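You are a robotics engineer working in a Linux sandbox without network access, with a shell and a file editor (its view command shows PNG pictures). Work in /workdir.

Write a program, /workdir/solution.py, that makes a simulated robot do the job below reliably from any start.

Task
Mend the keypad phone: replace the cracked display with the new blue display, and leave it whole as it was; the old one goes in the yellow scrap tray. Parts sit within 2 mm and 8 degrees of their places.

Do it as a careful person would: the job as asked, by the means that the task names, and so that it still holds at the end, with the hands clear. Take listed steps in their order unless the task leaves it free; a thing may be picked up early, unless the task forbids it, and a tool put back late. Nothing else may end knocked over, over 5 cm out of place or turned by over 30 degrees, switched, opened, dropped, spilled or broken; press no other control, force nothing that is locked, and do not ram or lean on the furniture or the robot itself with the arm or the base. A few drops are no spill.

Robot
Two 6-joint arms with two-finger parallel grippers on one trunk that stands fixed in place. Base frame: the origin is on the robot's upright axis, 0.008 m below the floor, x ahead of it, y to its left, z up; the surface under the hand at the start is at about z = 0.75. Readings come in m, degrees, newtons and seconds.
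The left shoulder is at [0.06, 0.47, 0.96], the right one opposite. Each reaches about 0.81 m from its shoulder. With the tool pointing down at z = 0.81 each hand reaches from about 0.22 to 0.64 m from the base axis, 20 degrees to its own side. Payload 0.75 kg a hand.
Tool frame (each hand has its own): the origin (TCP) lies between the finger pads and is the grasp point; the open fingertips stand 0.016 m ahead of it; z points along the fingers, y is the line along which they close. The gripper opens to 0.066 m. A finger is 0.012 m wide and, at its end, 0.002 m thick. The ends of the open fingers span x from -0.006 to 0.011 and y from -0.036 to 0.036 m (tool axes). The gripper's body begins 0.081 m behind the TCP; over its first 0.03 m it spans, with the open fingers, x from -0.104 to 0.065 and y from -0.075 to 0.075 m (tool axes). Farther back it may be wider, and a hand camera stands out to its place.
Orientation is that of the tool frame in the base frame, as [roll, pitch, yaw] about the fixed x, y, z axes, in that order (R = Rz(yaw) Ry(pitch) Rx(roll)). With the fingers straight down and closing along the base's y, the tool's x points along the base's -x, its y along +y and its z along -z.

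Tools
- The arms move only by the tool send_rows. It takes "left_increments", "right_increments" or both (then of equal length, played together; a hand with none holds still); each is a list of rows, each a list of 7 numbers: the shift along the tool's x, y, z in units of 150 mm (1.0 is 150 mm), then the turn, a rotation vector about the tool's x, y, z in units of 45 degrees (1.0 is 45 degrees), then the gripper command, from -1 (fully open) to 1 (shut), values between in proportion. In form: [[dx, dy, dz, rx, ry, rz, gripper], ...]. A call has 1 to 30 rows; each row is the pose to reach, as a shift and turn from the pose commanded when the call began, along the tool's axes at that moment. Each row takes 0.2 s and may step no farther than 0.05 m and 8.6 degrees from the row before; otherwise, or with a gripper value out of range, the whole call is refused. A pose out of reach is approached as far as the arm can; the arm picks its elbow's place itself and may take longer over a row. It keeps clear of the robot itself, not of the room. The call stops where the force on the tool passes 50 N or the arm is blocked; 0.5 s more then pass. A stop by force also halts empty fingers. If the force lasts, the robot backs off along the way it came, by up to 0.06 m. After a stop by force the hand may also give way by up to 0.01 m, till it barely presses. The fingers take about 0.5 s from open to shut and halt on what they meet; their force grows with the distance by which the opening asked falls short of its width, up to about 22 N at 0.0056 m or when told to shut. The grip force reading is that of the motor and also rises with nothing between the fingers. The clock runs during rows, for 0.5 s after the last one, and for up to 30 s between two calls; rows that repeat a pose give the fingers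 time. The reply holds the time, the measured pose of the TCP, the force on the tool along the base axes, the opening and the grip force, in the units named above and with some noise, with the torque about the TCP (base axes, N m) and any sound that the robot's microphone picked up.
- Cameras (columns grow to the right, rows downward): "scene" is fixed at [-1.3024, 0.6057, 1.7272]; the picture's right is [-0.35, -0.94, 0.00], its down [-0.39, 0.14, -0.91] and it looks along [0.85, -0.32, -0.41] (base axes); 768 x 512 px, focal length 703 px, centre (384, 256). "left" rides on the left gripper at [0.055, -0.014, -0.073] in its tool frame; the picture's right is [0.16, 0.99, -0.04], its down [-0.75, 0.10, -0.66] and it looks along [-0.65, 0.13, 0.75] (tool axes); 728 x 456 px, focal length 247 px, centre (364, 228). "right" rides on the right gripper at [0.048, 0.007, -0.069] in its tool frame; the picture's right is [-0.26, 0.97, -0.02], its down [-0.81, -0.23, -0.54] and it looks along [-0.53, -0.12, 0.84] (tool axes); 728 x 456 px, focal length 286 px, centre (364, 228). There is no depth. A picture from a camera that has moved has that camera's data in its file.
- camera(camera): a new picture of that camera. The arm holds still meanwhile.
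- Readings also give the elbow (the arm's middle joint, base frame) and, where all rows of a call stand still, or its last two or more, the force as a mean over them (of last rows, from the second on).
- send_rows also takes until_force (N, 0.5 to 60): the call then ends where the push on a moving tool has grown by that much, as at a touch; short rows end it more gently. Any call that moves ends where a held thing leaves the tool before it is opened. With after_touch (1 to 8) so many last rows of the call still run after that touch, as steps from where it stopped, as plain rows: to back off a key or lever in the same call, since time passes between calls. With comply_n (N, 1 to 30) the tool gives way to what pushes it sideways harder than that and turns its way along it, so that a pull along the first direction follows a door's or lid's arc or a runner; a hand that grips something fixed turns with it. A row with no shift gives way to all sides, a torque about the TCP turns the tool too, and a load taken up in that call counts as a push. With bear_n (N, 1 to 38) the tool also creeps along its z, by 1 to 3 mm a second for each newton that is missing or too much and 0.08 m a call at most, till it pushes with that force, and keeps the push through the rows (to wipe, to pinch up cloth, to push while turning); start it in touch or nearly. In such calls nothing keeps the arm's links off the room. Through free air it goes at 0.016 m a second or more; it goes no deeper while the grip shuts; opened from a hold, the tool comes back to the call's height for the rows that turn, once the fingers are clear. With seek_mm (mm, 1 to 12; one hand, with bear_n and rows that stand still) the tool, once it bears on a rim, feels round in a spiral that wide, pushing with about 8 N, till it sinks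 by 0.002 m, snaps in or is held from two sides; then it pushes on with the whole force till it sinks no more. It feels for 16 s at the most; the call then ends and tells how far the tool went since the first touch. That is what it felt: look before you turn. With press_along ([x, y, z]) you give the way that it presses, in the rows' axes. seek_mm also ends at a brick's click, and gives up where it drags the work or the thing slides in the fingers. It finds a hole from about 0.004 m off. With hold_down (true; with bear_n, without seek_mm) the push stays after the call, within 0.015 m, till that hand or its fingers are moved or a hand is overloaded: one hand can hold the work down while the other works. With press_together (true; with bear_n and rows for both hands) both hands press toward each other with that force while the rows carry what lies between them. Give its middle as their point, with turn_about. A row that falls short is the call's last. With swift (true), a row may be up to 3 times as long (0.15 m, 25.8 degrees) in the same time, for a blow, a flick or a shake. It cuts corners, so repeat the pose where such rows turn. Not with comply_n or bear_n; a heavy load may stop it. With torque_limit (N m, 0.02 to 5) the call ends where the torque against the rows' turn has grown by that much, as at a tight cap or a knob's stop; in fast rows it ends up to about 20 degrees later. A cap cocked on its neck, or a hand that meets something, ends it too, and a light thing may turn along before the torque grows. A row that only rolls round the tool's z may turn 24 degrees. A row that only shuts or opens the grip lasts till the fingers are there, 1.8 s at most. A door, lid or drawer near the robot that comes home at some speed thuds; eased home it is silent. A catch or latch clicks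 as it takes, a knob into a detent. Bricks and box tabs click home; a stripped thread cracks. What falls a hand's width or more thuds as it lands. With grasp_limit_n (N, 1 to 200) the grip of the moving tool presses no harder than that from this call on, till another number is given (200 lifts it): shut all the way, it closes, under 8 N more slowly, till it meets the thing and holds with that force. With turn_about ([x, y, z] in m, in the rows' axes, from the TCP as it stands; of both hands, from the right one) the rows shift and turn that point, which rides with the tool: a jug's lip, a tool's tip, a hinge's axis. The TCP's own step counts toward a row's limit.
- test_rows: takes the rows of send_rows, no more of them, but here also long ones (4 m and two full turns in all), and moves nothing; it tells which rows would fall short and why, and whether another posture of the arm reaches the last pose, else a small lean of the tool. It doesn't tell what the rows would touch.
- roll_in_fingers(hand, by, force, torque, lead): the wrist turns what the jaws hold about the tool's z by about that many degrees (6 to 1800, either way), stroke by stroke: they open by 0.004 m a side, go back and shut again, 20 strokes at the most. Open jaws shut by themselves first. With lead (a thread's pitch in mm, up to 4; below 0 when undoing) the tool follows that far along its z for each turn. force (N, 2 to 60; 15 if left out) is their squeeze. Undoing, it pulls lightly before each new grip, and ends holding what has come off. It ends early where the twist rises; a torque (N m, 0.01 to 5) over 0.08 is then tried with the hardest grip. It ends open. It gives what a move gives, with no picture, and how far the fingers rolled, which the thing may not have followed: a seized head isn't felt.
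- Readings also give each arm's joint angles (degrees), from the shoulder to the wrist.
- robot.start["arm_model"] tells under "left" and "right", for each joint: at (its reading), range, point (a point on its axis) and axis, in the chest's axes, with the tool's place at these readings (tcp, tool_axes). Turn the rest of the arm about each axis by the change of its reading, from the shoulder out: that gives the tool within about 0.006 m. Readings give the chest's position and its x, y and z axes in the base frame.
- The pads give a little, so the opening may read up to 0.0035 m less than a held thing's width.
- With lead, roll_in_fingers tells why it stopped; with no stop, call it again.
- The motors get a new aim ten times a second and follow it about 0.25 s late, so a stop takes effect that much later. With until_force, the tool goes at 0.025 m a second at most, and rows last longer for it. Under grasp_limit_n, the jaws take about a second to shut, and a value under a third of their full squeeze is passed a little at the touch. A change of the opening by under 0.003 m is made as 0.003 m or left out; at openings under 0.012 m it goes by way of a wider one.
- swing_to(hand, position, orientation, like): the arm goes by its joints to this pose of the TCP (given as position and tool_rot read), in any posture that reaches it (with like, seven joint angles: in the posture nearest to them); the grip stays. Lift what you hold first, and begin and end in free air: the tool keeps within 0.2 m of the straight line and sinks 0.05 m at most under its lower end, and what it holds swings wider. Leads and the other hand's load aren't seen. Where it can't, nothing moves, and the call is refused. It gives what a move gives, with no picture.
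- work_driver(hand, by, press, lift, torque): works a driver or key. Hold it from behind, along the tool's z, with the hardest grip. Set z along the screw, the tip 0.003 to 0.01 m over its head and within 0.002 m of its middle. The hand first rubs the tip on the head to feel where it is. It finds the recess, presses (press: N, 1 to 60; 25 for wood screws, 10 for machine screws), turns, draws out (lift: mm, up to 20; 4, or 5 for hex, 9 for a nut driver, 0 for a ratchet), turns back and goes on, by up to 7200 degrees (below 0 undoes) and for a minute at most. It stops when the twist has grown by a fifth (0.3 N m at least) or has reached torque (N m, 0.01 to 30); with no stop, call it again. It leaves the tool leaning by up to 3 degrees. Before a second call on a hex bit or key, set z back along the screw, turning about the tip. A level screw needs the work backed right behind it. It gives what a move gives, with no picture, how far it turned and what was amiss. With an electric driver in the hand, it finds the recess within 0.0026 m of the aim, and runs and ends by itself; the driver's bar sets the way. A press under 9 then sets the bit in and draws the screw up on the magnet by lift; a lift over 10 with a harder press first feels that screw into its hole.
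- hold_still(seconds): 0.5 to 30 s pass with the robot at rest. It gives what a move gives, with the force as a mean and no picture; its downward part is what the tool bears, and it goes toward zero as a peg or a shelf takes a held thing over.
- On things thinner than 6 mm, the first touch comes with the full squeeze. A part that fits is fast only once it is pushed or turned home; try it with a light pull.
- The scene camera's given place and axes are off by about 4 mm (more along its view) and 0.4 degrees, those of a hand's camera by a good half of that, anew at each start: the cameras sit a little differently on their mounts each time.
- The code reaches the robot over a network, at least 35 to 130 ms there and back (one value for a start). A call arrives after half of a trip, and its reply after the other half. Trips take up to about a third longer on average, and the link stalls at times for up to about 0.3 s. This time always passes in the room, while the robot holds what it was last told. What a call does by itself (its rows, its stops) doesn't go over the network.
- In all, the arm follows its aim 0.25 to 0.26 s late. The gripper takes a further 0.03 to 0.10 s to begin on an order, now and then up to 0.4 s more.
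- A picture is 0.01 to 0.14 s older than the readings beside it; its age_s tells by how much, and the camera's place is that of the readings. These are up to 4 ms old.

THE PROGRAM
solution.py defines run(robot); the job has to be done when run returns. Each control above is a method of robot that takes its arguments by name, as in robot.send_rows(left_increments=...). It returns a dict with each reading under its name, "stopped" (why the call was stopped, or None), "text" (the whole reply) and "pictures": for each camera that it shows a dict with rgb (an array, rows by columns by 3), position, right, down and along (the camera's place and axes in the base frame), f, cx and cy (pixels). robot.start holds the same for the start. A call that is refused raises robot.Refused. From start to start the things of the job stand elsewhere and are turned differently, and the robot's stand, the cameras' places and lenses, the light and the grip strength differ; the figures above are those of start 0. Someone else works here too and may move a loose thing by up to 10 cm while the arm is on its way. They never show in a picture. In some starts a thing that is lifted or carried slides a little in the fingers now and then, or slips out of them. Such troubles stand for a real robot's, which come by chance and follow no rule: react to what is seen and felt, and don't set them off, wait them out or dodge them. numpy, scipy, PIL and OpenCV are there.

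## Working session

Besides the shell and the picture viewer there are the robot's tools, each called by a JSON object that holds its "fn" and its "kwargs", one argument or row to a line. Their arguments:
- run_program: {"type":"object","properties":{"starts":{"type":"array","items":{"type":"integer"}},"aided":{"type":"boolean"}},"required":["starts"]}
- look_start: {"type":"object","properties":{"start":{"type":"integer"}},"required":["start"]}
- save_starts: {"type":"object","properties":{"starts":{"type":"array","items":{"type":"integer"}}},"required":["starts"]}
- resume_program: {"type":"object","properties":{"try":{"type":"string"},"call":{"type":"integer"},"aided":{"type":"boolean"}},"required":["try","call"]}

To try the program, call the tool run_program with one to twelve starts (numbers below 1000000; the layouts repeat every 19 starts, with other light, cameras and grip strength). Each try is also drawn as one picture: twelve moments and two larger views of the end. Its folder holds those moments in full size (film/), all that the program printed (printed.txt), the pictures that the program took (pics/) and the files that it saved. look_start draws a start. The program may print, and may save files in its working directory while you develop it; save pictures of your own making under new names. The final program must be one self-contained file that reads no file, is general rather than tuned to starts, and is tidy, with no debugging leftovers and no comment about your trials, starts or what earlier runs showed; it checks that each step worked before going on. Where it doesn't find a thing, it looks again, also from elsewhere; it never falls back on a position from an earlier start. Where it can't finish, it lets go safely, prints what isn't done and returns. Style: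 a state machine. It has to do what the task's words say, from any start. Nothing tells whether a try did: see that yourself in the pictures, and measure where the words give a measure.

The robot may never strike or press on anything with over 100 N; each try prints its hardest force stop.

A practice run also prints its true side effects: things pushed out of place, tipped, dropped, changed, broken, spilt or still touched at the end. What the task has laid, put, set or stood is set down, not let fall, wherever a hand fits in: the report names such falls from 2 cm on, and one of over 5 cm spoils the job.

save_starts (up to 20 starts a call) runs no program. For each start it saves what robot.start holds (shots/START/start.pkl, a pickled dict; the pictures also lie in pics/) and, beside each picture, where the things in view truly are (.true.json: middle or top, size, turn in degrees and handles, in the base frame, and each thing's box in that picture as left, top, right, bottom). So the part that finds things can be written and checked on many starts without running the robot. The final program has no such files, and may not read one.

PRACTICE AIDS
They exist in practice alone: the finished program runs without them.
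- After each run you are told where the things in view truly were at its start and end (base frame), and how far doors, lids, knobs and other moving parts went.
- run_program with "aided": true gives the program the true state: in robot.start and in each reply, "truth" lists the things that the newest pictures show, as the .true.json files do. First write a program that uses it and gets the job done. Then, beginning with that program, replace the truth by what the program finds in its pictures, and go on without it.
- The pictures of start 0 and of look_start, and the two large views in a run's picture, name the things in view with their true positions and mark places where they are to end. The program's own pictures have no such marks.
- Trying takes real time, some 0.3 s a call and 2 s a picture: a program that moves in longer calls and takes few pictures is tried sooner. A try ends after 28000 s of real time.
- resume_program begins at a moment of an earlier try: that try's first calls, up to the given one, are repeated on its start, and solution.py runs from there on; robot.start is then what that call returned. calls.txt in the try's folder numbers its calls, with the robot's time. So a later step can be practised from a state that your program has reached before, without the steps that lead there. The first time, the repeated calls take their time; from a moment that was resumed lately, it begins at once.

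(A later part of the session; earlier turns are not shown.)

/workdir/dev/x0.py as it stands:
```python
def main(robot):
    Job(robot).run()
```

View /workdir/tmp/m0.png

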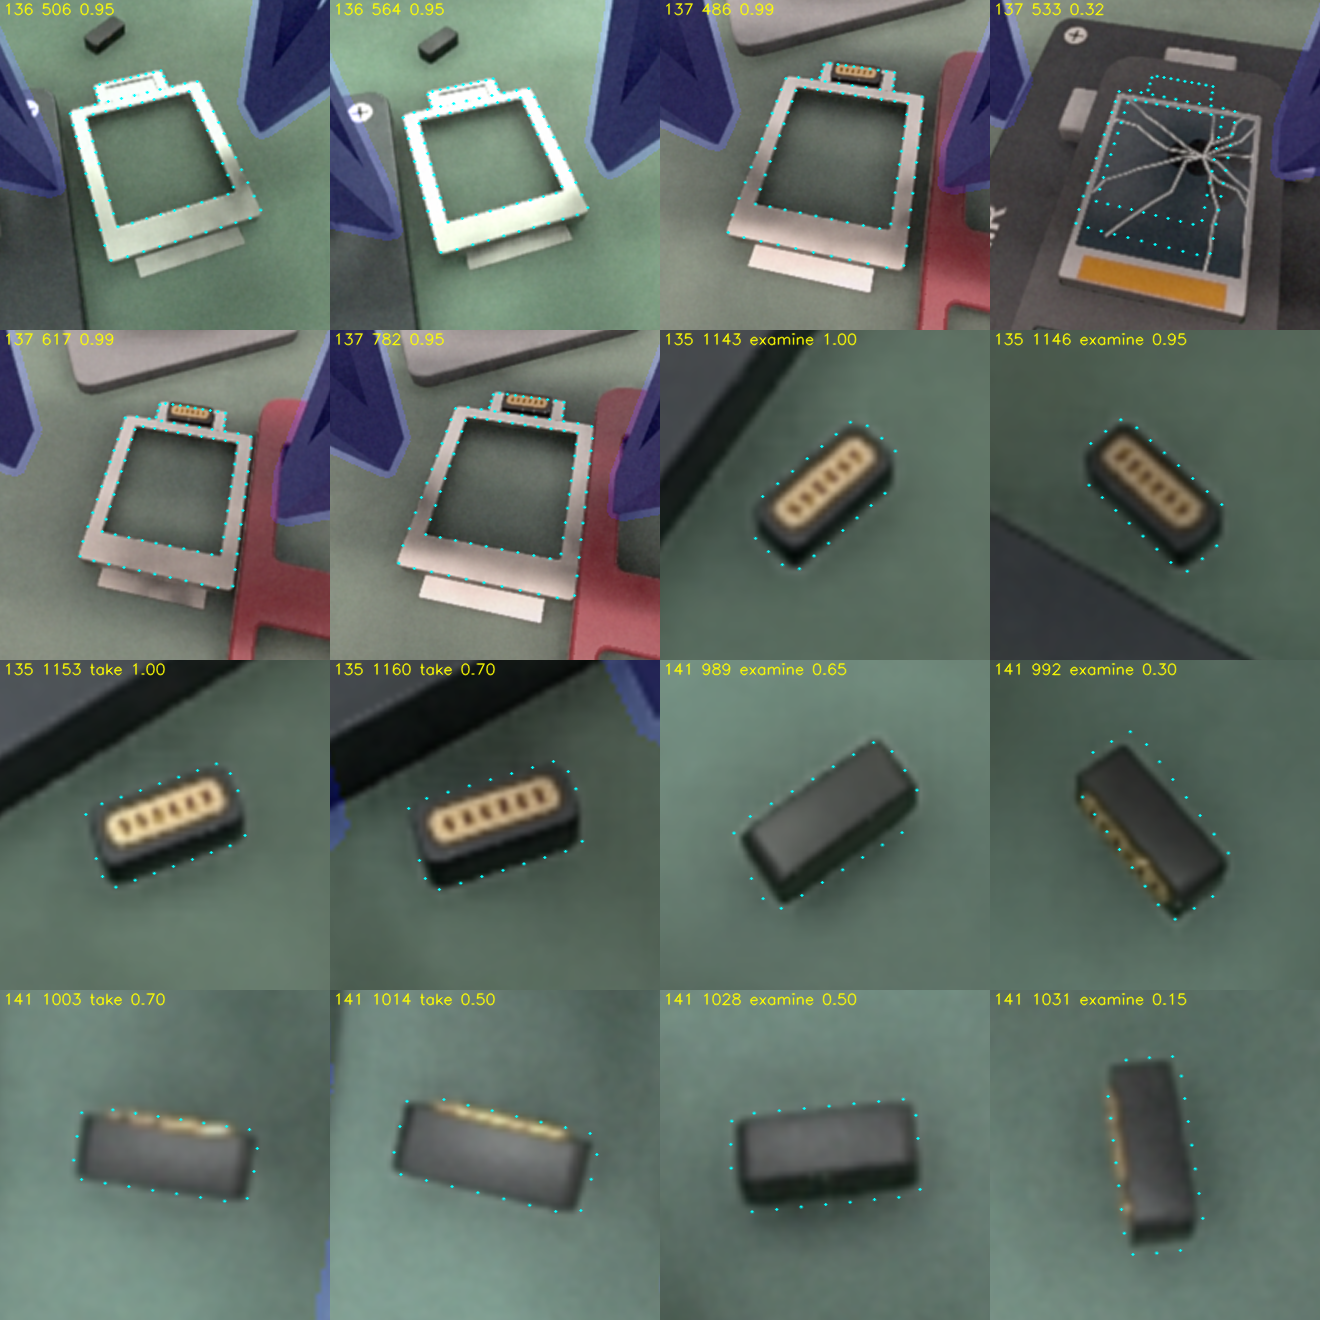

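```bash
cd /workdir && wc -l src/*.py && cat dev/build.sh && cat src/*job*.py
```

```text
  114 src/a_geom.py
   76 src/b_shapes.py
  126 src/c_things.py
  194 src/d_view.py
  346 src/e_arm.py
   83 src/f_table.py
  670 src/g_job.py
 1609 total
#!/bin/bash
# build.sh            -> final solution.py (lines marked #DEV dropped); build.sh x0 -> dev build with dev/hook.py + dev/x0.py
cd /workdir
if [ -z "$1" ]; then cat src/[a-z]_*.py | grep -v '#DEV' > solution.py; else cat src/[a-z]_*.py dev/hook.py dev/$1.py > solution.py; fi
python -m py_compile solution.py && wc -l solution.py
# ---------------------------------------------------------------- the job

# Views of the closed phone for calibration: distance, yaw, lean and roll.
FAR_VIEWS = [(0.14, 0, 0, 0), (0.12, 40, 5, 0), (0.12, -40, 5, 0)]
NEAR_VIEWS = [(0.06, -60, 0, 0), (0.06, 0, 0, 14), (0.07, 0, 20, 0), (0.06, 0, 0, -14), (0.06, 60, 0, 0)]
# Rows of views over the table: how far ahead, how far aside the first one, and how high.
OUTLOOKS = [(0.29, 0.02, 0.22), (0.26, 0.03, 0.25), (0.33, 0.06, 0.17)]
CARRY_HEIGHT = 44 * MM
TOUCH, TUG, HOLD, PUSH, PULL, PRESS = 5, 14, 20, 27, 28, 38      # newtons
MOST_SETBACKS, MOST_STEPS = 8, 400


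class Place(enum.Enum):
    TABLE = "on the table"
    TRAY = "in the scrap tray"
    PHONE = "in the phone"


State = enum.Enum("State", "FIND_PHONE CALIBRATE SURVEY PLAN REACH BRACE GRIP PULL LIFT PARK SCRAP INSERT "
                           "PRESS CHECK NEXT RECOVER LOOK_DOWN SEARCH EXAMINE TURN GIVE_UP FINISH END")


class Job:
    """The state machine: each state is the method of its name, and gives the next state."""

    def __init__(self, robot):
        self.robot, self.sounds = robot, []
        self.arms = [Arm(robot, name, self.sounds) for name in ("left", "right")]
        self.high = min(arm.hand[2, 3] for arm in self.arms)
        self.set_scale(np.array([0.97, 0.97, 0.88]))
        self.main = self.helper = self.arm = self.phone = self.table = self.tray = self.board = None
        self.grasp = self.pinch = self.then = None
        self.way_back, self.bad_pinches, self.failed_steps = [], [], []
        self.pulling, self.heard_before, self.searches = False, 0, 0

    def set_scale(self, scale):
        self.scale = scale
        self.cover, self.keypad, self.clamp, self.old, self.new, self.receiver = self.parts = make_parts(scale)
        self.closed = (HOLDER + CLOSED_CASE).scaled(scale) + self.keypad.seated
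        self.todo = [(self.cover, Place.TABLE), (self.keypad, Place.TABLE), (self.clamp, Place.TABLE),
                     (self.old, Place.TRAY), (self.new, Place.PHONE), (self.clamp, Place.PHONE),
                     (self.receiver, Place.PHONE), (self.keypad, Place.PHONE), (self.cover, Place.PHONE)]

    @property
    def part(self):
        return self.todo[0][0]

    @property
    def place(self):
        return self.todo[0][1]

    @property
    def width(self):
        return self.pinch[0]

    @property
    def setbacks(self):
        return self.failed_steps.count(self.steps_left()[:1])

    def steps_left(self):
        return [f"{part.name} {place.value}" for part, place in self.todo]

    def note_setback(self, trouble):
        print(f"Setback: {trouble}")
        self.failed_steps.append(self.steps_left()[:1])

    def run(self):
        state = State.FIND_PHONE
        state = vars(self).pop('resumed', state)  #DEV
        for step in itertools.count():
            if state is State.END:
                return
            if step == MOST_STEPS:
                state = State.GIVE_UP
            dbg_state(self, state)  #DEV
            try:
                state = getattr(self, state.name.lower())()
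            except (Setback, self.robot.Refused) as trouble:
                self.note_setback(trouble)
                state = self.after_setback(state, trouble)

    def after_setback(self, state, trouble):
        if state in (State.GIVE_UP, State.FINISH):
            return State.FINISH if state is State.GIVE_UP else State.END
        if self.setbacks > MOST_SETBACKS:
            return State.GIVE_UP
        if self.board is None:
            return State.FIND_PHONE if self.table is None else State.SURVEY
        return State.LOOK_DOWN if isinstance(trouble, Lost) else State.RECOVER

    # Getting about

    def withdraw(self, arm):
        aside = shift(0.30, 0.75 * arm.shoulder[1], self.high) @ DOWN
        if norm(gap(arm.hand, aside)[:3]) > 0.03:
            arm.go(shift(z=np.clip(self.high - 0.2 - arm.hand[2, 3], 0.03, 0.08)) @ arm.hand)
            arm.go(aside, pace=0.04)

    def use(self, arm):
        self.arm = arm
        self.withdraw(self.arms[arm is self.arms[0]])

    def travel(self, goal, above=20 * MM):
        """Go low over the things to a point above the goal."""
        arm, level = self.arm, self.table.height + CARRY_HEIGHT
        if arm.hand[2, 3] < level - 3 * MM:
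            arm.go(shift(z=level - arm.hand[2, 3]) @ arm.hand, pace=0.008)
        arm.go(shift(z=max(level - goal[2, 3], above)) @ goal, pace=0.02)
        arm.aim_at(goal)

    # Finding things

    def sight_phone(self, view, heights, near, radius):
        return view.search(self.closed, (RED, origin_of(self.cover.seat), 20 * MM), heights, near, radius, ROUGH)

    def first_views(self):
        for arm in self.arms:
            yield arm.look()
        for x, y in ((0.24, 0.05), (0.24, 0.16), (0.34, 0.05)):
            for arm in self.arms:
                self.use(arm)
                arm.go(shift(x, np.sign(arm.shoulder[1]) * y, self.high) @ DOWN)
                yield arm.look()

    def find_phone(self):
        for view in self.first_views():
            sighting = self.sight_phone(view, self.high - np.arange(0.14, 0.40, 0.02), np.array([0.4, 0]), 0.35)
            if sighting:
                self.phone = levelled(sighting.frame)
                self.main, self.helper = sorted(self.arms, key=lambda arm: norm(arm.shoulder - origin_of(self.phone)))
                return State.CALIBRATE
        raise Setback("the phone is not to be seen")

    def study_phone(self, arm):
        """Calibrate an arm on the closed phone, whose size is measured on the way. Gives the phone's pose."""
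        self.use(arm)
        phone, views, frames = self.phone, [], []
        heading = np.arctan2(*(origin_of(phone) - arm.shoulder)[1::-1])
        for plan in (FAR_VIEWS, NEAR_VIEWS):
            for distance, yaw, lean, roll in plan:
                arm.go(arm.vantage(origin_of(phone), distance, heading / 3 + yaw * DEG, lean * DEG, roll * DEG))
                view = arm.look()
                sighting = view.fit(self.closed, phone, ROUGH) or self.sight_phone(
                    view, phone[2, 3] + np.arange(-0.04, 0.06, 0.012), origin_of(phone), 0.1)
                if sighting:
                    views.append(view)
                    frames.append(sighting.frame)
                    phone = levelled(sighting.frame)
            if len(views) < len(plan) - 1:
                raise Setback(f"the {arm.name} camera lost sight of the phone")
            for _ in range(2):
                phone, growth = arm.calibrate(views, frames, self.closed)
                self.set_scale(self.scale * growth)
                frames = [view.fit(self.closed, phone, CLOSE).frame for view in views]
        print('   ', arm.name, 'res %.2f' % arm.residual, len(views), 'scale', self.scale * 100, 'phone', origin_of(phone) / MM)  #DEV
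        return phone

    def calibrate(self):
        self.phone = seen_by_helper = self.study_phone(self.helper)
        self.phone = self.study_phone(self.main)
        self.helper.base = self.phone @ inv(seen_by_helper)
        self.table = Table(self.phone[2, 3] + TABLE_LEVEL * self.scale[2])
        for part in self.parts:
            part.frame = self.phone @ part.seat
        return State.SURVEY

    def mistaken(self, view, part, sighting):
        """Whether something else has been taken for a display: the new one's glass is plain and blue."""
        streaks, blue = view.glass(sighting.frame)
        if part in (self.old, self.new): print('      glass %.2f %.2f match %.2f' % (streaks, blue, sighting.matched), part.name)  #DEV
        return part is (self.old if streaks < 0.13 and blue > 0.1 else self.new)

    def spot(self, view, part, near, radius):
        """Look for a part that lies on the table or on something low."""
        heights = self.table.height + part.size[2] + np.array([0, 10, 20, 30]) * MM
        for _ in range(2):
            sighting = view.search(part.shape, part.key, heights, near, radius, LYING)
            if not (sighting and self.mistaken(view, part, sighting)):
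                return sighting
            view.mask(part.corners(sighting.frame))
        return None

    def overviews(self, arm, x, first, height):
        self.use(arm)
        arm.open_wide()
        for y in first + np.array([0, 0.16, 0.32]):
            arm.go(shift(x, np.sign(arm.shoulder[1]) * y, self.table.height + height) @ spin(y=10 * DEG) @ DOWN)
            yield arm.look()

    def look_for(self, part):
        """Map the table anew, each time from other places, and find the part and the tray on it."""
        outlook, self.searches = OUTLOOKS[self.searches % len(OUTLOOKS)], self.searches + 1
        arms = sorted(self.arms, key=lambda arm: arm is not self.arm)
        views = [view for arm in arms for view in self.overviews(arm, *outlook)]
        self.table.forget()
        for view in views:
            self.table.note_bare(view)
            self.table.note_yellow(view)
        tray = self.table.tray()
        if tray is not None:
            self.tray = tray
        elif self.tray is None or self.place is Place.TRAY:
            raise Setback("the scrap tray is not to be seen")
        dbg_map(self)  #DEV
        sighting = self.find_in(views, part)
        if not sighting:
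            raise Setback(f"the {part.name} is not to be seen")
        part.frame = levelled(sighting.frame)

    def find_in(self, views, part):
        found = filter(None, (self.spot(view, part, origin_of(view.hand), 0.32) for view in views))
        return max(found, key=lambda sighting: sighting.matched * sighting.in_view, default=None)

    def survey(self):
        self.look_for(self.new)
        self.board = self.new.frame
        return State.PLAN

    def search(self):
        self.look_for(self.part)
        return State.PLAN

    def views_round(self, point, distance, yaws):
        for yaw in yaws:
            self.arm.go(self.arm.vantage(point, distance, yaw * DEG))
            self.arm.open_wide()
            yield self.arm.look()

    def look_down(self):
        """Look closely round the place where the part was last known."""
        part = self.part
        if part is self.receiver:
            return State.EXAMINE
        point = np.append(part.frame[:2, 3], self.table.height + 20 * MM)
        for view in self.views_round(point, 0.09, (0, 40, -40)):
            sighting = self.spot(view, part, point, 0.13)
            sighting = sighting and view.fit(part.shape, sighting.frame, LOOSE)
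            if sighting: dbg_fit('down', part.frame, sighting)  #DEV
            if sighting and sighting.matched > 0.75 and sighting.in_view > 0.6:
                part.frame = sighting.frame
                return State.PLAN
        return State.SEARCH

    def examine(self):
        """Find the stray receiver. It is so small that it takes views from several sides."""
        part, reach = self.part, 0.12 + 0.01 * self.setbacks
        point = np.append(part.frame[:2, 3], self.table.height + part.size[2])
        grid = np.mgrid[-reach:reach:2 * MM, -reach:reach:2 * MM, :26 * MM:4 * MM].reshape(3, -1).T
        views = list(self.views_round(point, 0.6 * reach, (-50, 0, 50)))
        for guess in itertools.islice(part.candidates(point + grid, views), 4):
            views = list(self.views_round(origin_of(guess), 0.035, (45, -45)))
            frame = part.locate(guess, views)
            for view in views: dbg_fit('examine', frame, view.fit(part.shape, frame, np.array(LEVEL) / 100))  #DEV
            print('    close %.2f' % part.likeness(frame, views), 'above table %.1f' % ((frame[2, 3] - point[2]) / MM))  #DEV
            if part.likeness(frame, views) > 0.5 - 0.02 * self.setbacks:
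                if frame[2, 3] < point[2] + 3.5 * MM:
                    frame[2, 3] = point[2]
                part.find_mesh(frame, views)
                return State.NEXT if self.in_place(views[0]) else State.PLAN
        raise Lost(f"the {part.name} is not to be seen")

    def sight_part(self, view):
        """Find the part where it lies under the hand. Tells whether it is about where it was thought to be."""
        part = self.part
        sighting = view.fit(part.shape, part.frame, part.spread)
        if part is not self.receiver and not (sighting and sighting.matched > 0.7):
            sighting = self.spot(view, part, origin_of(part.frame), 0.14) or sighting
            sighting = view.fit(part.shape, sighting.frame, part.spread)
        dbg_fit('take', part.frame, sighting)  #DEV
        if not sighting or (sighting.matched < 0.68 and norm(gap(part.frame, sighting.frame)[:3]) > 3 * MM):
            raise Lost(f"the {part.name} is not where it was")
        frame = sighting.frame if tilt_of(sighting.frame) > 4 * DEG else levelled(sighting.frame)
        moved, part.frame = gap(part.frame, frame), frame
        return norm(moved[:3]) < 15 * MM and norm(moved[3:]) < 10 * DEG

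    def sight_held(self):
        """Measure how the part sits in the fingers. Gives the view."""
        self.expect_held()
        part, view = self.part, self.arm.look()
        guesses = (view.hand @ shift(x * MM) @ spin(y=turn * part.spread[2]) @ inv(self.grasp)
                   for turn in (0, 2, -2) for x in (0, 5, -5))
        expected = view.hand @ inv(self.grasp)
        held = max((view.fit(part.shape, guess, part.spread) for guess in guesses),
                   key=lambda sighting: sighting.matched - 0.5 * norm(gap(expected, sighting.frame)[3:]))
        dbg_fit('held', expected, held)  #DEV
        if held:
            self.grasp = inv(held.frame) @ view.hand
        part.frame = view.hand @ inv(self.grasp)
        return view

    def sight_body(self, view, guess):
        """The phone's body, by what shows of it beside the part."""
        beside = {self.cover: self.keypad.seated, self.keypad: self.clamp.seated}
        dbg_fit('body', guess, view.fit(beside.get(self.part, KEYPAD_POCKET.scaled(self.scale)), guess, CLOSE, (6, 4, 3, 2, 2)))  #DEV
        return view.fit(beside.get(self.part, KEYPAD_POCKET.scaled(self.scale)), guess, CLOSE, (6, 4, 3, 2, 2))

    def follow_body(self, view):
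        """The body has some play in its holder: keep its place up to date while its empty pocket shows."""
        if self.part in (self.new, self.clamp):
            body = self.sight_body(view, self.phone)
            if body.in_view > 0.15 and body.matched > 0.7:
                self.phone = shift(z=self.phone[2, 3] - body.frame[2, 3]) @ levelled(body.frame)
< truncated lines 317-360 >
...     + 14 * self.bad_pinches.count(pinch))
            ways = {State.PARK: 12}
            if self.place is Place.TRAY:
                ways[State.SCRAP] = self.tray_pose(arm, grasp)[1]
            if not part.upright and lean == TURN_LEAN * (quarters - 1):
                ways[State.TURN] = -20
            if self.place is Place.PHONE and arm is self.main and part.upright and quarters == aside == 0:
                ways[State.INSERT] = arm.strain(self.phone @ part.seat @ grasp)
            options += [(cost + more, arm, grasp, pinch, then) for then, more in ways.items()]
        cost, arm, self.grasp, self.pinch, self.then = min(options, key=lambda option: option[0])
        if np.isinf(cost):
            raise Setback(f"the {part.name} is out of reach")
        print('   ', arm.name, 'cost %.1f' % cost, 'yaw %.0f' % (yaw_of(self.grasp @ DOWN) / DEG), 'lean %.0f' % (180 - tilt_of(self.grasp) / DEG), self.then)  #DEV
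        self.use(arm)
        return State.REACH

    def free_spot(self):
        """A pose for the part on the bare table, within reach of the arm that needs it next."""
        part, table = self.part, self.table
        taken = table.under(self.phone, HOLDER_SIZE * self.scale) | table.under(self.board, 2 * self.new.size)
        taken |= np.roll(~table.bare & (table.points[..., 0] > self.phone[0, 3] + 0.08), -9, axis=0)
        taken |= table.points[..., 0] > self.phone[0, 3] + 0.115
        for other in self.parts:
            if other is not part:
                taken |= table.under(other.frame, other.size)
        taker, leans = self.main, [0, 12] if part.upright else [-TURN_LEAN]
        if self.place is Place.TRAY:
            taker = min(self.arms, key=lambda arm: norm(arm.shoulder - origin_of(self.tray)))
        for margin in (16 * MM, 6 * MM, 0):
            room = part.size + 14 * MM + margin + 24 * MM * np.abs(self.grasp[:3, 1])
            frames = table.spots(room, taken) @ shift(z=part.size[2])
            way = origin_of(frames) - origin_of(self.phone)
            costs = (self.arm.strain(frames @ self.grasp) + 8 * norm(way, axis=1)
                     + np.min([taker.strain(frames @ part.grasp(lean * DEG)) + lean / 10 for lean in leans], axis=0))
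            if self.place is Place.TABLE:
                costs += 3 * np.isfinite(self.helper.strain(frames @ part.grasp(20 * DEG)))
            if np.isfinite(costs).any() and costs.min() < (np.inf if margin == 0 else 7):
                print('    spot', origin_of(frames[costs.argmin()]) / MM, 'yaw %.0f cost %.1f margin %.0f' % (yaw_of(frames[costs.argmin()]) / DEG, costs.min(), margin / MM))  #DEV
                return frames[costs.argmin()]
        raise Setback(f"there is no room for the {part.name} on the table")

    # Taking a part

    def holding(self):
        return self.arm.grip > 0.99 and self.arm.opening > 8 * MM

    def expect_held(self):
        if not self.holding():
            raise Setback(f"the {self.part.name} slipped out of the fingers")

    def reach(self):
        """Bring the open fingers down on both sides of the part."""
        arm, part = self.arm, self.part
        self.travel(part.frame @ self.grasp, above=35 * MM)
        arm.set_fingers(self.width + 14 * MM)
        for clearance in (7 * MM, 3 * MM):
            view = arm.look()
            if not self.sight_part(view):
                return State.PLAN
            if self.in_place(view):
                return State.NEXT
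            arm.aim_at(part.frame @ self.grasp)
            if arm.off_line > 0.8 * MM or arm.height > part.depth + RUN_UP:
                arm.settle(part.depth + clearance, 0.8 * MM)
        if self.at_seat(): print('    was', fmt(gap(np.eye(4), self.off_seat(self.sight_body(LASTVIEW, self.phone).frame))))  #DEV
        if self.at_seat() and self.place is not Place.PHONE and not self.setbacks:
            part.seat[2, 3] += self.off_seat(self.phone)[2, 3]
            self.new.seat = self.old.seat
        arm.set_fingers(self.width + 6 * MM)
        arm.creep(0, TOUCH)
        if arm.height > 1.2 * MM:
            self.bad_pinches.append(self.pinch)
            raise Setback(f"the fingers don't get down beside the {part.name}")
        self.pulling = part.clicks and self.at_seat()
        return State.BRACE if self.pulling else State.GRIP

    def brace(self):
        """Hold the phone down at its lower end with the other hand, lest it comes out of its holder."""
        helper = self.helper
        spot = np.array([-46, 9 * np.sign(helper.shoulder[1]), 13.5 if self.part is self.cover else 4]) * MM
        point = origin_of(self.phone @ shift(*spot * self.scale))
        helper.set_fingers(8 * MM)
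        way = helper.way_beside(self.main, point, self.table.height + 18 * MM)
        if way is None:
            return State.GRIP
        for hand in [shift(z=0.06) @ way[0], *way[:-1]]:
            helper.go(hand, pace=0.01 if self.way_back else 0.03)
            self.way_back.append(hand)
        helper.aim_at(way[-1])
        helper.creep(-10 * MM, HOLD)
        print('    helper', fmt(gap(helper.goal, helper.hand)), helper.force)  #DEV
        if abs(helper.height) > 7 * MM:
            raise Setback(f"the {helper.name} hand didn't come down on the phone")
        return State.GRIP

    def unbrace(self):
        helper = self.helper
        if self.way_back and helper.hand[2, 3] < self.way_back[-1][2, 3] - 8 * MM:
            with contextlib.suppress(NoWay):
                helper.aim_at(helper.hand)
                helper.ease()
                helper.creep(4 * MM, TOUCH)
        while self.way_back:
            with contextlib.suppress(NoWay):
                helper.go(self.way_back.pop(), pace=0.01)
        self.use(self.arm)

    def grip(self):
        arm, part = self.arm, self.part
        arm.set_fingers(0)
        print('    width %.1f for %.1f' % (arm.opening / MM, self.width / MM), fmt(gap(arm.goal, arm.hand)))  #DEV
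        if abs(arm.opening - self.width) > 4 * MM:
            arm.set_fingers(self.width + 14 * MM)
            self.bad_pinches.append(self.pinch)
            raise Setback(f"the fingers didn't get hold of the {part.name}")
        self.grasp = inv(part.frame) @ arm.hand
        arm.aim_at(arm.hand)
        return State.PULL if self.pulling else State.LIFT

    def pull(self):
        """Pull a part out of its catch. If the phone's body comes along, push it back into its holder."""
        arm, part = self.arm, self.part
        arm.creep(3 * MM, PULL)
        self.unbrace()
        if arm.height < part.depth + MM:
            arm.creep(part.depth + 1.5 * MM, PULL)
        view = self.sight_held()
        body = max((self.sight_body(view, guess) for guess in (self.phone, part.frame @ inv(part.seat))),
                   key=lambda sighting: sighting.matched)
        print('    apart', fmt(gap(np.eye(4), self.off_seat(body.frame))), 'height %.1f' % (arm.height / MM)); truths('body')  #DEV
        if arm.height < 3 * MM:
            raise Setback(f"the {part.name} doesn't come off")
        if body.matched < 0.5 or self.off_seat(body.frame)[2, 3] > arm.height / 3:
            self.pulling = False
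            return State.LIFT
        self.note_setback(f"the phone's body came along with the {part.name}")
        self.heard_before = len(self.sounds)
        arm.creep(-3 * MM, PULL)
        self.release()
        return State.PLAN if self.clicked() else State.PRESS

    def lift(self):
        arm = self.arm
        if arm.height < self.part.size[2]:
            arm.creep(self.part.size[2], TUG)
        self.expect_held()
        if arm.height < 3 * MM:
            self.release()
            raise Setback(f"the {self.part.name} is stuck")
        return self.then

    def turn(self):
        """Have the receiver set down with the hand leaning the other way, so that it tips onto its next face."""
        self.grasp = self.part.tipped(-2 * TURN_LEAN * DEG) @ self.grasp
        return State.PARK

    # Putting a part down

    def release(self):
        arm = self.arm
        self.part.frame = levelled(arm.hand @ inv(self.grasp))
        arm.ease()
        arm.set_fingers(arm.opening + 8 * MM)
        arm.steer(*[arm.on_line(arm.height + rise * MM, 1) for rise in (2, 6, 10, 14)])

    def set_down(self, frame):
        arm = self.arm
        arm.aim_at(frame @ self.grasp)
        arm.settle(8 * MM, 2.5 * MM)
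        arm.creep(-9 * MM, TOUCH)
        self.expect_held()
        print('    touch', fmt(gap(arm.goal, arm.hand)), arm.force)  #DEV
        if not -7 * MM < arm.height < 4 * MM:
            self.table.bare &= ~self.table.under(frame, self.part.size)
            raise Setback(f"the {self.part.name} didn't come to rest where it should")
        self.release()

    def park(self):
        frame = self.free_spot()
        self.travel(frame @ self.grasp)
        self.sight_held()
        self.set_down(frame)
        if not self.part.upright:
            return State.EXAMINE
        return State.NEXT if self.place is Place.TABLE else State.PLAN

    def scrap(self):
        arm, part = self.arm, self.part
        for _ in range(4):
            self.travel(self.tray_pose(arm, self.grasp)[0] @ self.grasp, above=40 * MM)
            view = self.sight_held()
            view.mask(part.corners(part.frame))
            self.table.note_yellow(view)
            tray = self.table.tray()
            if tray is None:
                return State.PARK
            moved, self.tray = norm(gap(self.tray, tray)[:3]), tray
            dbg_map(self)  #DEV
            frame, cost = self.tray_pose(arm, self.grasp)
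            if np.isinf(cost):
                return State.PARK
            if moved < 12 * MM:
                break
        self.set_down(frame)
        view = arm.look()
        self.sight_part(view)
        print('    yellow %.2f' % self.yellow_round(view)); truths('cracked', 'scrap tray')  #DEV
        if self.yellow_round(view) < 0:
            raise Setback(f"the {part.name} doesn't lie in the tray")
        return State.NEXT

    def insert(self):
        """Lower the part onto its seat, again and again until it sinks in."""
        arm, part = self.arm, self.part
        self.travel(self.phone @ part.seat @ self.grasp)
        self.heard_before = len(self.sounds)
        for attempt in range(9):
            if attempt % 3 == 0:
                arm.settle(part.size[2] + 6 * MM, 1.5 * MM)
                view = self.sight_held()
                view.mask(part.corners(part.frame))
                self.follow_body(view)
                goal = self.phone @ part.seat @ self.grasp
                if arm.spare_reach(goal) < 10 * MM or (part.seat @ self.grasp)[2, 3] < -0.3 * MM:
                    return State.PARK
                arm.aim_at(goal)
            arm.settle(part.rim + 2.5 * MM, 0.5 * MM, engaged=part.rim - 0.3 * MM)
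            arm.creep(-2 * MM, TUG if part.clicks and attempt % 3 == 2 else TOUCH)
            print('    peck', fmt(gap(arm.goal, arm.hand)), arm.force, self.sounds[self.heard_before:])  #DEV
            if self.clicked() or arm.height < ((2 if part.clicks else 0.6) + attempt / 12) * MM:
                break
            if part.rests_on and attempt == 5:
                self.todo[:0] = [(part, Place.TABLE), (part.rests_on, Place.PHONE)]
                raise Setback(f"the {part.name} doesn't go down over the {part.rests_on.name}")
        if part.clicks and not self.clicked():
            arm.creep(-2 * MM, PUSH)
            print('    push', fmt(gap(arm.goal, arm.hand)), arm.force, self.sounds[self.heard_before:])  #DEV
        self.expect_held()
        self.release()
        return State.CHECK

    def clicked(self):
        return self.sounds[self.heard_before:][-1:] == ["snap"]

    def press(self):
        """Press the part home with the fingertips on its two side rails."""
        arm, part = self.arm, self.part
        hand = part.frame @ pose(self.grasp[:3, :3])
        arm.aim_at(hand)
        arm.set_fingers(part.size[1] - 7 * MM)
        arm.settle(4 * MM, 0.6 * MM)
        arm.creep(-4 * MM, PRESS)
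        print('    press', fmt(gap(arm.goal, arm.hand)), arm.force, arm.opening, self.sounds[self.heard_before:])  #DEV
        arm.ease()
        arm.go(shift(z=15 * MM) @ hand, pace=0.005)
        if not self.clicked():
            raise Setback(f"the {part.name} doesn't click home")
        return State.NEXT if self.place is Place.PHONE else State.PLAN

    def check(self):
        """See that the part sits in its seat, and that no catch has been left open."""
        arm, part = self.arm, self.part
        arm.open_wide()
        view = arm.look()
        self.follow_body(view)
        sighting = view.fit(part.mark, self.phone @ part.seat, part.spread)
        dbg_fit('check', self.phone @ part.seat, sighting); truths('body', part.name[-6:] if part is not self.new else 'new')  #DEV
        if not sighting:
            raise Lost(f"the {part.name} is not in its seat")
        part.frame = sighting.frame
        if not (self.seated() or self.clicked()):
            raise Setback(f"the {part.name} sits askew")
        open_catches = sum(later.clicks for later, place in self.todo[1:] if place is Place.PHONE)
        if part.clicks and (not self.clicked() or self.sounds.count("pop") - self.sounds.count("snap") > open_catches):
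            return State.PRESS
        return State.NEXT

    def next(self):
        self.todo.pop(0)
        self.bad_pinches, self.searches = [], 0
        if not self.todo:
            return State.FINISH
        return State.CHECK if self.part is self.receiver else State.PLAN

    # When something has gone wrong, and the end

    def let_go(self):
        """Lower what the hand holds until it rests, and open the fingers."""
        self.arm.aim_at(self.arm.hand)
        self.arm.creep(self.table.height - self.arm.hand[2, 3], TOUCH)
        self.release()

    def recover(self):
        self.unbrace()
        if self.pulling and self.holding():
            self.let_go()
        self.pulling = False
        self.arm.go(shift(z=15 * MM) @ self.arm.hand, pace=0.005)
        if self.holding():
            return State.PARK
        if self.arm.grip > 0.99:
            self.part.frame = levelled(self.arm.hand @ inv(self.grasp))
            if self.part is self.clamp:
                self.receiver.frame = self.clamp.frame @ inv(self.clamp.seat) @ self.receiver.seat
            return State.LOOK_DOWN
        if self.part is self.receiver:
            return State.EXAMINE
        return State.PLAN if self.setbacks % 2 else State.SEARCH

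    def give_up(self):
        print("Not done: " + "; ".join(self.steps_left()))
        if self.way_back:
            self.unbrace()
        if self.arm is not None and self.holding():
            self.let_go()
        return State.FINISH

    def finish(self):
        for arm in self.arms:
            self.withdraw(arm)
        return State.END


def run(robot):
    Job(robot).run()
```

```bash
cd /workdir && sed -n 300,352p src/g_job.py && cat src/c_things.py src/b_shapes.py
```

```text
            body = self.sight_body(view, self.phone)
            if body.in_view > 0.15 and body.matched > 0.7:
                self.phone = shift(z=self.phone[2, 3] - body.frame[2, 3]) @ levelled(body.frame)

    def off_seat(self, body):
        """The part's pose as seen from its seat in the body."""
        return inv(body @ self.part.seat) @ self.part.frame

    def at_seat(self):
        return norm(origin_of(self.off_seat(self.phone))) < 6 * MM

    def seated(self):
        off, slack = self.off_seat(self.phone), 2.2 if self.part.clicks else 1 + self.setbacks / 6
        return norm(off[:2, 3]) < 1.7 * MM and off[2, 3] < 1.2 * MM * slack and tilt_of(off) < 1.4 * DEG * slack

    def yellow_round(self, view):
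        """From -1 to 1: how much of what lies round the part is the tray's yellow."""
        seen, colours = view.colours(carried(self.part.frame, ROUND_DISPLAY))
        return np.mean(yellowness(*colours) * seen)

    def in_place(self, view):
        """Whether the part already lies where this step would put it."""
        if self.place is Place.TRAY:
            return self.yellow_round(view) > 0.5 and tilt_of(self.part.frame) < 4 * DEG
        return self.place is Place.PHONE and not self.part.clicks and self.part.upright and self.seated()

    # Choosing

    def tray_pose(self, arm, grasp):
        """The best pose for the cracked display in the tray, and its cost."""
        yaws = np.arange(0, 360, 15) * DEG
        frames = self.tray @ shift(z=self.old.size[2]) @ pose(rotation(yaws[:, None] * [0, 0, 1]))
        across = (inv(self.tray) @ frames @ grasp)[:, 1, 1] ** 2
        costs = arm.strain(frames @ grasp) + 1.5 * across
        return frames[costs.argmin()], costs.min()

    def plan(self):
        """Choose arm and grasp; where none serves for the whole way, the part goes by way of the table."""
        if self.place is Place.TRAY and self.table.tray() is None:
            return State.SEARCH
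        part, options = self.part, []
        turns = range(4) if part in (self.old, self.new) else (0, 2)
        arms, asides = ([self.main], [0]) if self.at_seat() else (self.arms, [0, 1, -1])
        for arm, quarters, aside, lean in itertools.product(arms, turns, asides, part.leans):
            grasp, pinch = part.grasp(lean * DEG, quarters, aside), (part.size[1 - quarters % 2], aside)
            cost = (arm.strain(part.frame @ grasp) + (lean / 10) ** 2 + (quarters > 0) + 3 * abs(aside)
                    + 14 * self.bad_pinches.count(pinch))
            ways = {State.PARK: 12}
            if self.place is Place.TRAY:
                ways[State.SCRAP] = self.tray_pose(arm, grasp)[1]
            if not part.upright and lean == TURN_LEAN * (quarters - 1):
                ways[State.TURN] = -20
            if self.place is Place.PHONE and arm is self.main and part.upright and quarters == aside == 0:
PLATE = Shape.of([Outline(0, 0, -11.3, 169.7, 105.2, 6.4, BLACK, 8.5)])
HOLDER = PLATE[np.abs(PLATE.points[:, 1]) > 36 * MM] + Shape.of(
    [disc(x, y, -9.7, 3.8, PALE) for x in (-75.7, 75.7) for y in (-43.4, 43.4)])
CLOSED_CASE = Shape.of([Outline(0, 0, 10, 126, 51.6, 8.8, RED, 11),
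                        Outline(25.7, 0, 9.3, 38.2, 35.6, 2.9, less(RED), -0.8),
                        Outline(-32.4, 0, 9.3, 44.7, 38.6, 2.1, less(RED), -0.8)])
KEYPAD_POCKET = Shape.of([Outline(-33.7, 0, 0, 50, 43.4, 0.5, GREEN, -2)] + [
    disc(x, y, -1.6, 2.5, RED) for x in (-15.6, -25.6, -34.2, -42.8, -51.4) for y in (-13.1, 0, 13.1)])
CLAMP_TAB = Shape.of([Outline(28.2, 0, -2.1, 12, 24, 0.5, PALE)])
GLASS = np.stack(np.mgrid[-9:16, -12:13, :1], -1)[:, :, 0] * MM
ROUND_DISPLAY = Outline(0, 0, 0, 62, 50, 8, GOLD).points
ROUND_RECEIVER = Shape.of([disc(0, 0, -3, 11, BLACK)])[::4]
HOLDER_SIZE = np.array([170, 105, 10]) * MM
TABLE_LEVEL = -21.5 * MM
TURN_LEAN = 32      # degrees that the hand leans either way to tip the receiver over

# Expected errors of a guessed pose: across, in height, in tilt and in yaw.
ROUGH = (15 * MM, 20 * MM, 3 * DEG, 10 * DEG)
LYING = (6 * MM, 6 * MM, 0.7 * DEG, 8 * DEG)
LOOSE = (4 * MM, 4 * MM, 6 * DEG, 5 * DEG)
CLOSE = (2 * MM, 2 * MM, 0.5 * DEG, 1 * DEG)
LEVEL = (3 * MM, 0.3 * MM, 0.3 * DEG, 8 * DEG)


class Part:
    """A loose part of the phone.

    key gives the hue, middle and breadth of a patch on it; seat is the part's place along and above the body's top;
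    the fingertips go depth below its top, and it begins to engage rim above its seat.
    """

    upright, spread, leans = True, LOOSE, range(-24, 25, 4)

    def __init__(self, name, scale, shape, key, size, seat, depth, rim, clicks=False, grasp_at=0):
        self.name, self.clicks = name, clicks
        self.shape = self.mark = shape.scaled(scale)
        unit = scale * MM
        self.key, self.size = (key[0], key[1] * unit, key[2] * MM), size * unit
        self.depth, self.rim, self.grasp_at = depth * unit[2], rim * unit[2], grasp_at * unit[0]
        self.seat = shift(seat[0] * unit[0], 0, seat[1] * unit[2])
        self.seated = self.shape.moved(self.seat)
        self.frame = self.rests_on = None
        self.shape.tag = name  #DEV

    def grasp(self, lean, quarters=0, aside=0):
        """The hand in the part's frame: leaning about the line of the pinch, turned, and off the middle."""
        between = shift(self.grasp_at, 0, 4.9 * MM * abs(np.sin(lean)) - self.depth)
        off = np.roll([aside * self.size[0] / 5, 0], quarters)
        return shift(*off) @ between @ spin(z=quarters * np.pi / 2) @ spin(y=-lean) @ DOWN

    def corners(self, frame):
        return carried(frame, self.size * list(itertools.product((-0.5, 0.5), (-0.5, 0.5), (-1, 0))))


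class Receiver(Part):
    """The little black box that rides loose on the clamp's tab. Its top bears a bright mesh."""

    leans = range(-TURN_LEAN, TURN_LEAN + 1, 4)

    def __init__(self, scale):
        super().__init__("receiver", scale, Shape.of([Outline(0, 0, 0, 6.6, 16.3, 1, BLACK, 6.6)]),
                         key=(BLACK, (0, 0, 0), 9), size=(6.6, 16.3, 6.6), seat=(52.3, 7), depth=3, rim=3, grasp_at=3)
        self.mark, self.spread = Shape.of([Outline(0, 0, 0, 4, 13, 1.9, MESH)]).scaled(scale), LEVEL
        self.ring = Shape.of([Outline(0, 0, 0, 10.6, 20.3, 2, BLACK, 6.6)]).scaled(scale)
        self.core = np.array([(x, y, z) for x, z in ((-2, 0), (2, 0), (0, -4)) for y in range(-6, 7, 3)]) * scale * MM

    def tipped(self, angle):
        return shift(z=-self.size[2] / 2) @ spin(y=angle) @ shift(z=self.size[2] / 2)

    def likeness(self, frames, views):
        return np.mean([view.blots(self.ring, self.core, frames) for view in views], axis=0)

    def candidates(self, points, views):
        """Poses at these points, well apart, in the order of how much they look like the box."""
        frames = pose(origin=points)
        scores = sum(view.blots(ROUND_RECEIVER, np.zeros((1, 3)), frames) for view in views)
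        turns = pose(rotation(np.arange(0, 180, 10)[:, None] * [0, 0, DEG]))
        frames = (frames[np.argsort(-scores)[:2000], None] @ turns).reshape(-1, 4, 4)
        frames = frames[np.argsort(-self.likeness(frames, views))]
        while len(frames):
            print('    blot %.2f' % self.likeness(frames[0], views), fmt(gap(np.eye(4), frames[0])))  #DEV
            yield frames[0]
            frames = frames[norm(origin_of(frames) - origin_of(frames[0]), axis=1) > 20 * MM]

    def locate(self, guess, views):
        """The box's pose; its height comes from where the lines of sight cross."""
        frames = [view.fit(self.shape, guess, LYING, (5, 4, 3, 2, 2)).frame for view in views]
        top = crossing(*origin_of(np.array([[view.eye for view in views], frames])))
        return shift(*top) @ spin(z=yaw_of(sum(frames)))

    def find_mesh(self, frame, views):
        """See which face bears the mesh; a hidden one is taken to face away. Unless it is the top, x points to it."""
        faces = frame @ [self.tipped(angle * DEG) for angle in (0, 90, -90)]
        mesh = np.max([view.likeness(self.mark, faces, 2) for view in views], 0) + faces[:, :3, 2] @ [0.1, 0, -0.25]
        self.upright = mesh.argmax() == 0
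        self.frame = frame @ spin(z=np.pi * (frame[0, 0] < 0 if self.upright else mesh[2] > mesh[1]))
        self.depth, self.grasp_at = self.size[2] * np.array([0.5, 0.5] if self.upright else [0.85, -0.35])
        print('    mesh', mesh, fmt(gap(np.eye(4), self.frame))); truths('receiver')  #DEV


def make_parts(scale):
    cover = Part("front cover", scale,
                 Shape.of([Outline(0, 0, 0, 126, 51.65, 9.2, RED, 10),
                           Outline(25.4, 0, 0.5, 38.4, 35.05, 2.4, less(RED), -1.6),
                           Outline(-32.7, 0, 0.5, 46.1, 40.15, 2.3, less(RED), -1.6)]),
                 key=(RED, (-2, 0, 0), 20), size=(126, 52, 10), seat=(-0.5, 10),
                 depth=5.5, rim=3, clicks=True, grasp_at=10)
    keypad = Part("keypad", scale,
                  Shape.of([Outline(15.5, 13.1, 0, 7.9, 10.1, 2.6, GREEN), Outline(15.5, -13.1, 0, 7.9, 10.1, 2.6, RED),
                            Outline(-11.5, 0, 0, 5.3, 3.7, 1.5, DARK), Outline(-20, 0, 0, 5.3, 3.7, 1.8, DARK)]),
                  key=(RED, (15.5, -13.1, 0), 8), size=(54, 42, 11), seat=(-31, 9.45), depth=8.3, rim=2)
    clamp = Part("display clamp", scale,
                 Shape.of([Outline(0, 0, 0, 50.2, 44.2, 1.7, PALE), Outline(2.6, 0, 0, 38.5, 35.3, 0.5, less(PALE), -0.4)])
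                 + CLAMP_TAB[CLAMP_TAB.points[:, 0] > 27 * MM],
                 key=(PALE, (23.5, 19.5, 0), 5), size=(66, 44, 6), seat=(22.9, 5.8), depth=4, rim=4.4, clicks=True)
    strip = Outline(-20.6, 0, 0, 4.8, 30.1, 0.3, GOLD)
    display = dict(size=(46, 38, 6), seat=(22.8, 4.4), depth=3, rim=2)
    old = Part("cracked display", scale,
               Shape.of([strip, Outline(2.4, 0, 0, 38.1, 35.1, 0.3, less(PALE)), Outline(0, 0, 0, 46.2, 38, 0.5, WHITE)]),
               key=(GOLD, (-20.6, 0, 0), 5), **display)
    new = Part("new display", scale, Shape.of([strip, Outline(2.4, 0, 0, 38.1, 35.1, 0.3, BLUE)]),
               key=(BLUE, (2.4, 0, 0), 35), **display)
    cover.rests_on, clamp.rests_on = keypad, new
    return cover, keypad, clamp, old, new, Receiver(scale)


# ---------------------------------------------------------------- what the things look like
# Proportions in nominal mm; the true size is measured anew each time. A thing's frame lies
# in the middle of its top, with x toward the earpiece and z up.

# Weights on log(red, green, blue) that rise from a mark's surroundings to the mark.
RED = (1.3, -1.3, 0.0)
GREEN = (-1.6, 1.6, 0.0)
BLUE = (-1.3, 0.0, 1.3)
GOLD = (1.3, 0.0, -1.3)
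MESH = (1.8, 0.0, -0.8)
PALE = (2.4, -1.2, 0.0)
WHITE = (1.6, -1.8, 1.4)
DARK = (-0.8, -0.8, -0.8)
BLACK = (1.0, -2.5, 0.0)


class Outline:
    """A rounded rectangle. With a wall it is a solid (> 0) or a hole (< 0) that deep."""

    def __init__(self, x, y, z, length, width, radius, hue, wall=0.0):
        angles = (np.arange(4)[:, None] + np.linspace(0, 1, 7)).ravel() * np.pi / 2
        outward = np.stack([np.cos(angles), np.sin(angles), 0 * angles], 1)
        corners = np.repeat([(1, 1, 0), (-1, 1, 0), (-1, -1, 0), (1, -1, 0)], 7, axis=0)
        ring = corners * [length / 2 - radius, width / 2 - radius, 0] + radius * outward + [x, y, z]
        closed = np.hstack([ring, outward])[np.r_[:len(ring), 0]]
        way = np.r_[0, np.cumsum(norm(np.diff(closed[:, :3], axis=0), axis=1))]
        count = 2 * int(np.sqrt(length + width) * 2.2)
        stops = (np.arange(count) + 0.5) * way[-1] / count
        samples = np.stack([np.interp(stops, way, column) for column in closed.T], 1)
        self.points, self.outward = samples[:, :3] * MM, samples[:, 3:]
        self.ring, self.hue, self.wall = ring * MM, hue, wall * MM


def disc(x, y, z, radius, hue):
    return Outline(x, y, z, 2 * radius, 2 * radius, radius, hue)


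def less(hue):
    return tuple(-weight for weight in hue)


class Shape:
    """Points along edges that show in a picture."""

    def __init__(self, points, along, hues, walls):
        self.points, self.along, self.hues, self.walls = points, along, hues, walls

    @classmethod
    def of(cls, outlines):
        counts = [len(o.points) for o in outlines]
        return cls(np.vstack([o.points for o in outlines]),
                   np.cross([0, 0, 1], np.vstack([o.outward for o in outlines])),
                   np.repeat([o.hue for o in outlines], counts, axis=0),
                   np.repeat([o.wall for o in outlines], counts))

    def fields(self):
        return self.points, self.along, self.hues, self.walls

    def __add__(self, other):
        return Shape(*map(np.concatenate, zip(self.fields(), other.fields())))

    def __getitem__(self, chosen):
        return Shape(*(field[chosen] for field in self.fields()))

    def scaled(self, scale):
        return Shape(self.points * scale, self.along, self.hues, self.walls * scale[2])

    def moved(self, frame):
        return Shape(carried(frame, self.points), self.along @ frame[:3, :3].T, self.hues, self.walls)

    def seen_from(self, eye):
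        """The edge points: at the foot of each wall that faces the eye, else at its top."""
        facing = np.sum((eye[..., None, :] - self.points) * np.cross(self.along, [0, 0, 1]), -1)
        return self.points - ((facing * self.walls > 0) * np.abs(self.walls))[..., None] * [0, 0, 1]
```

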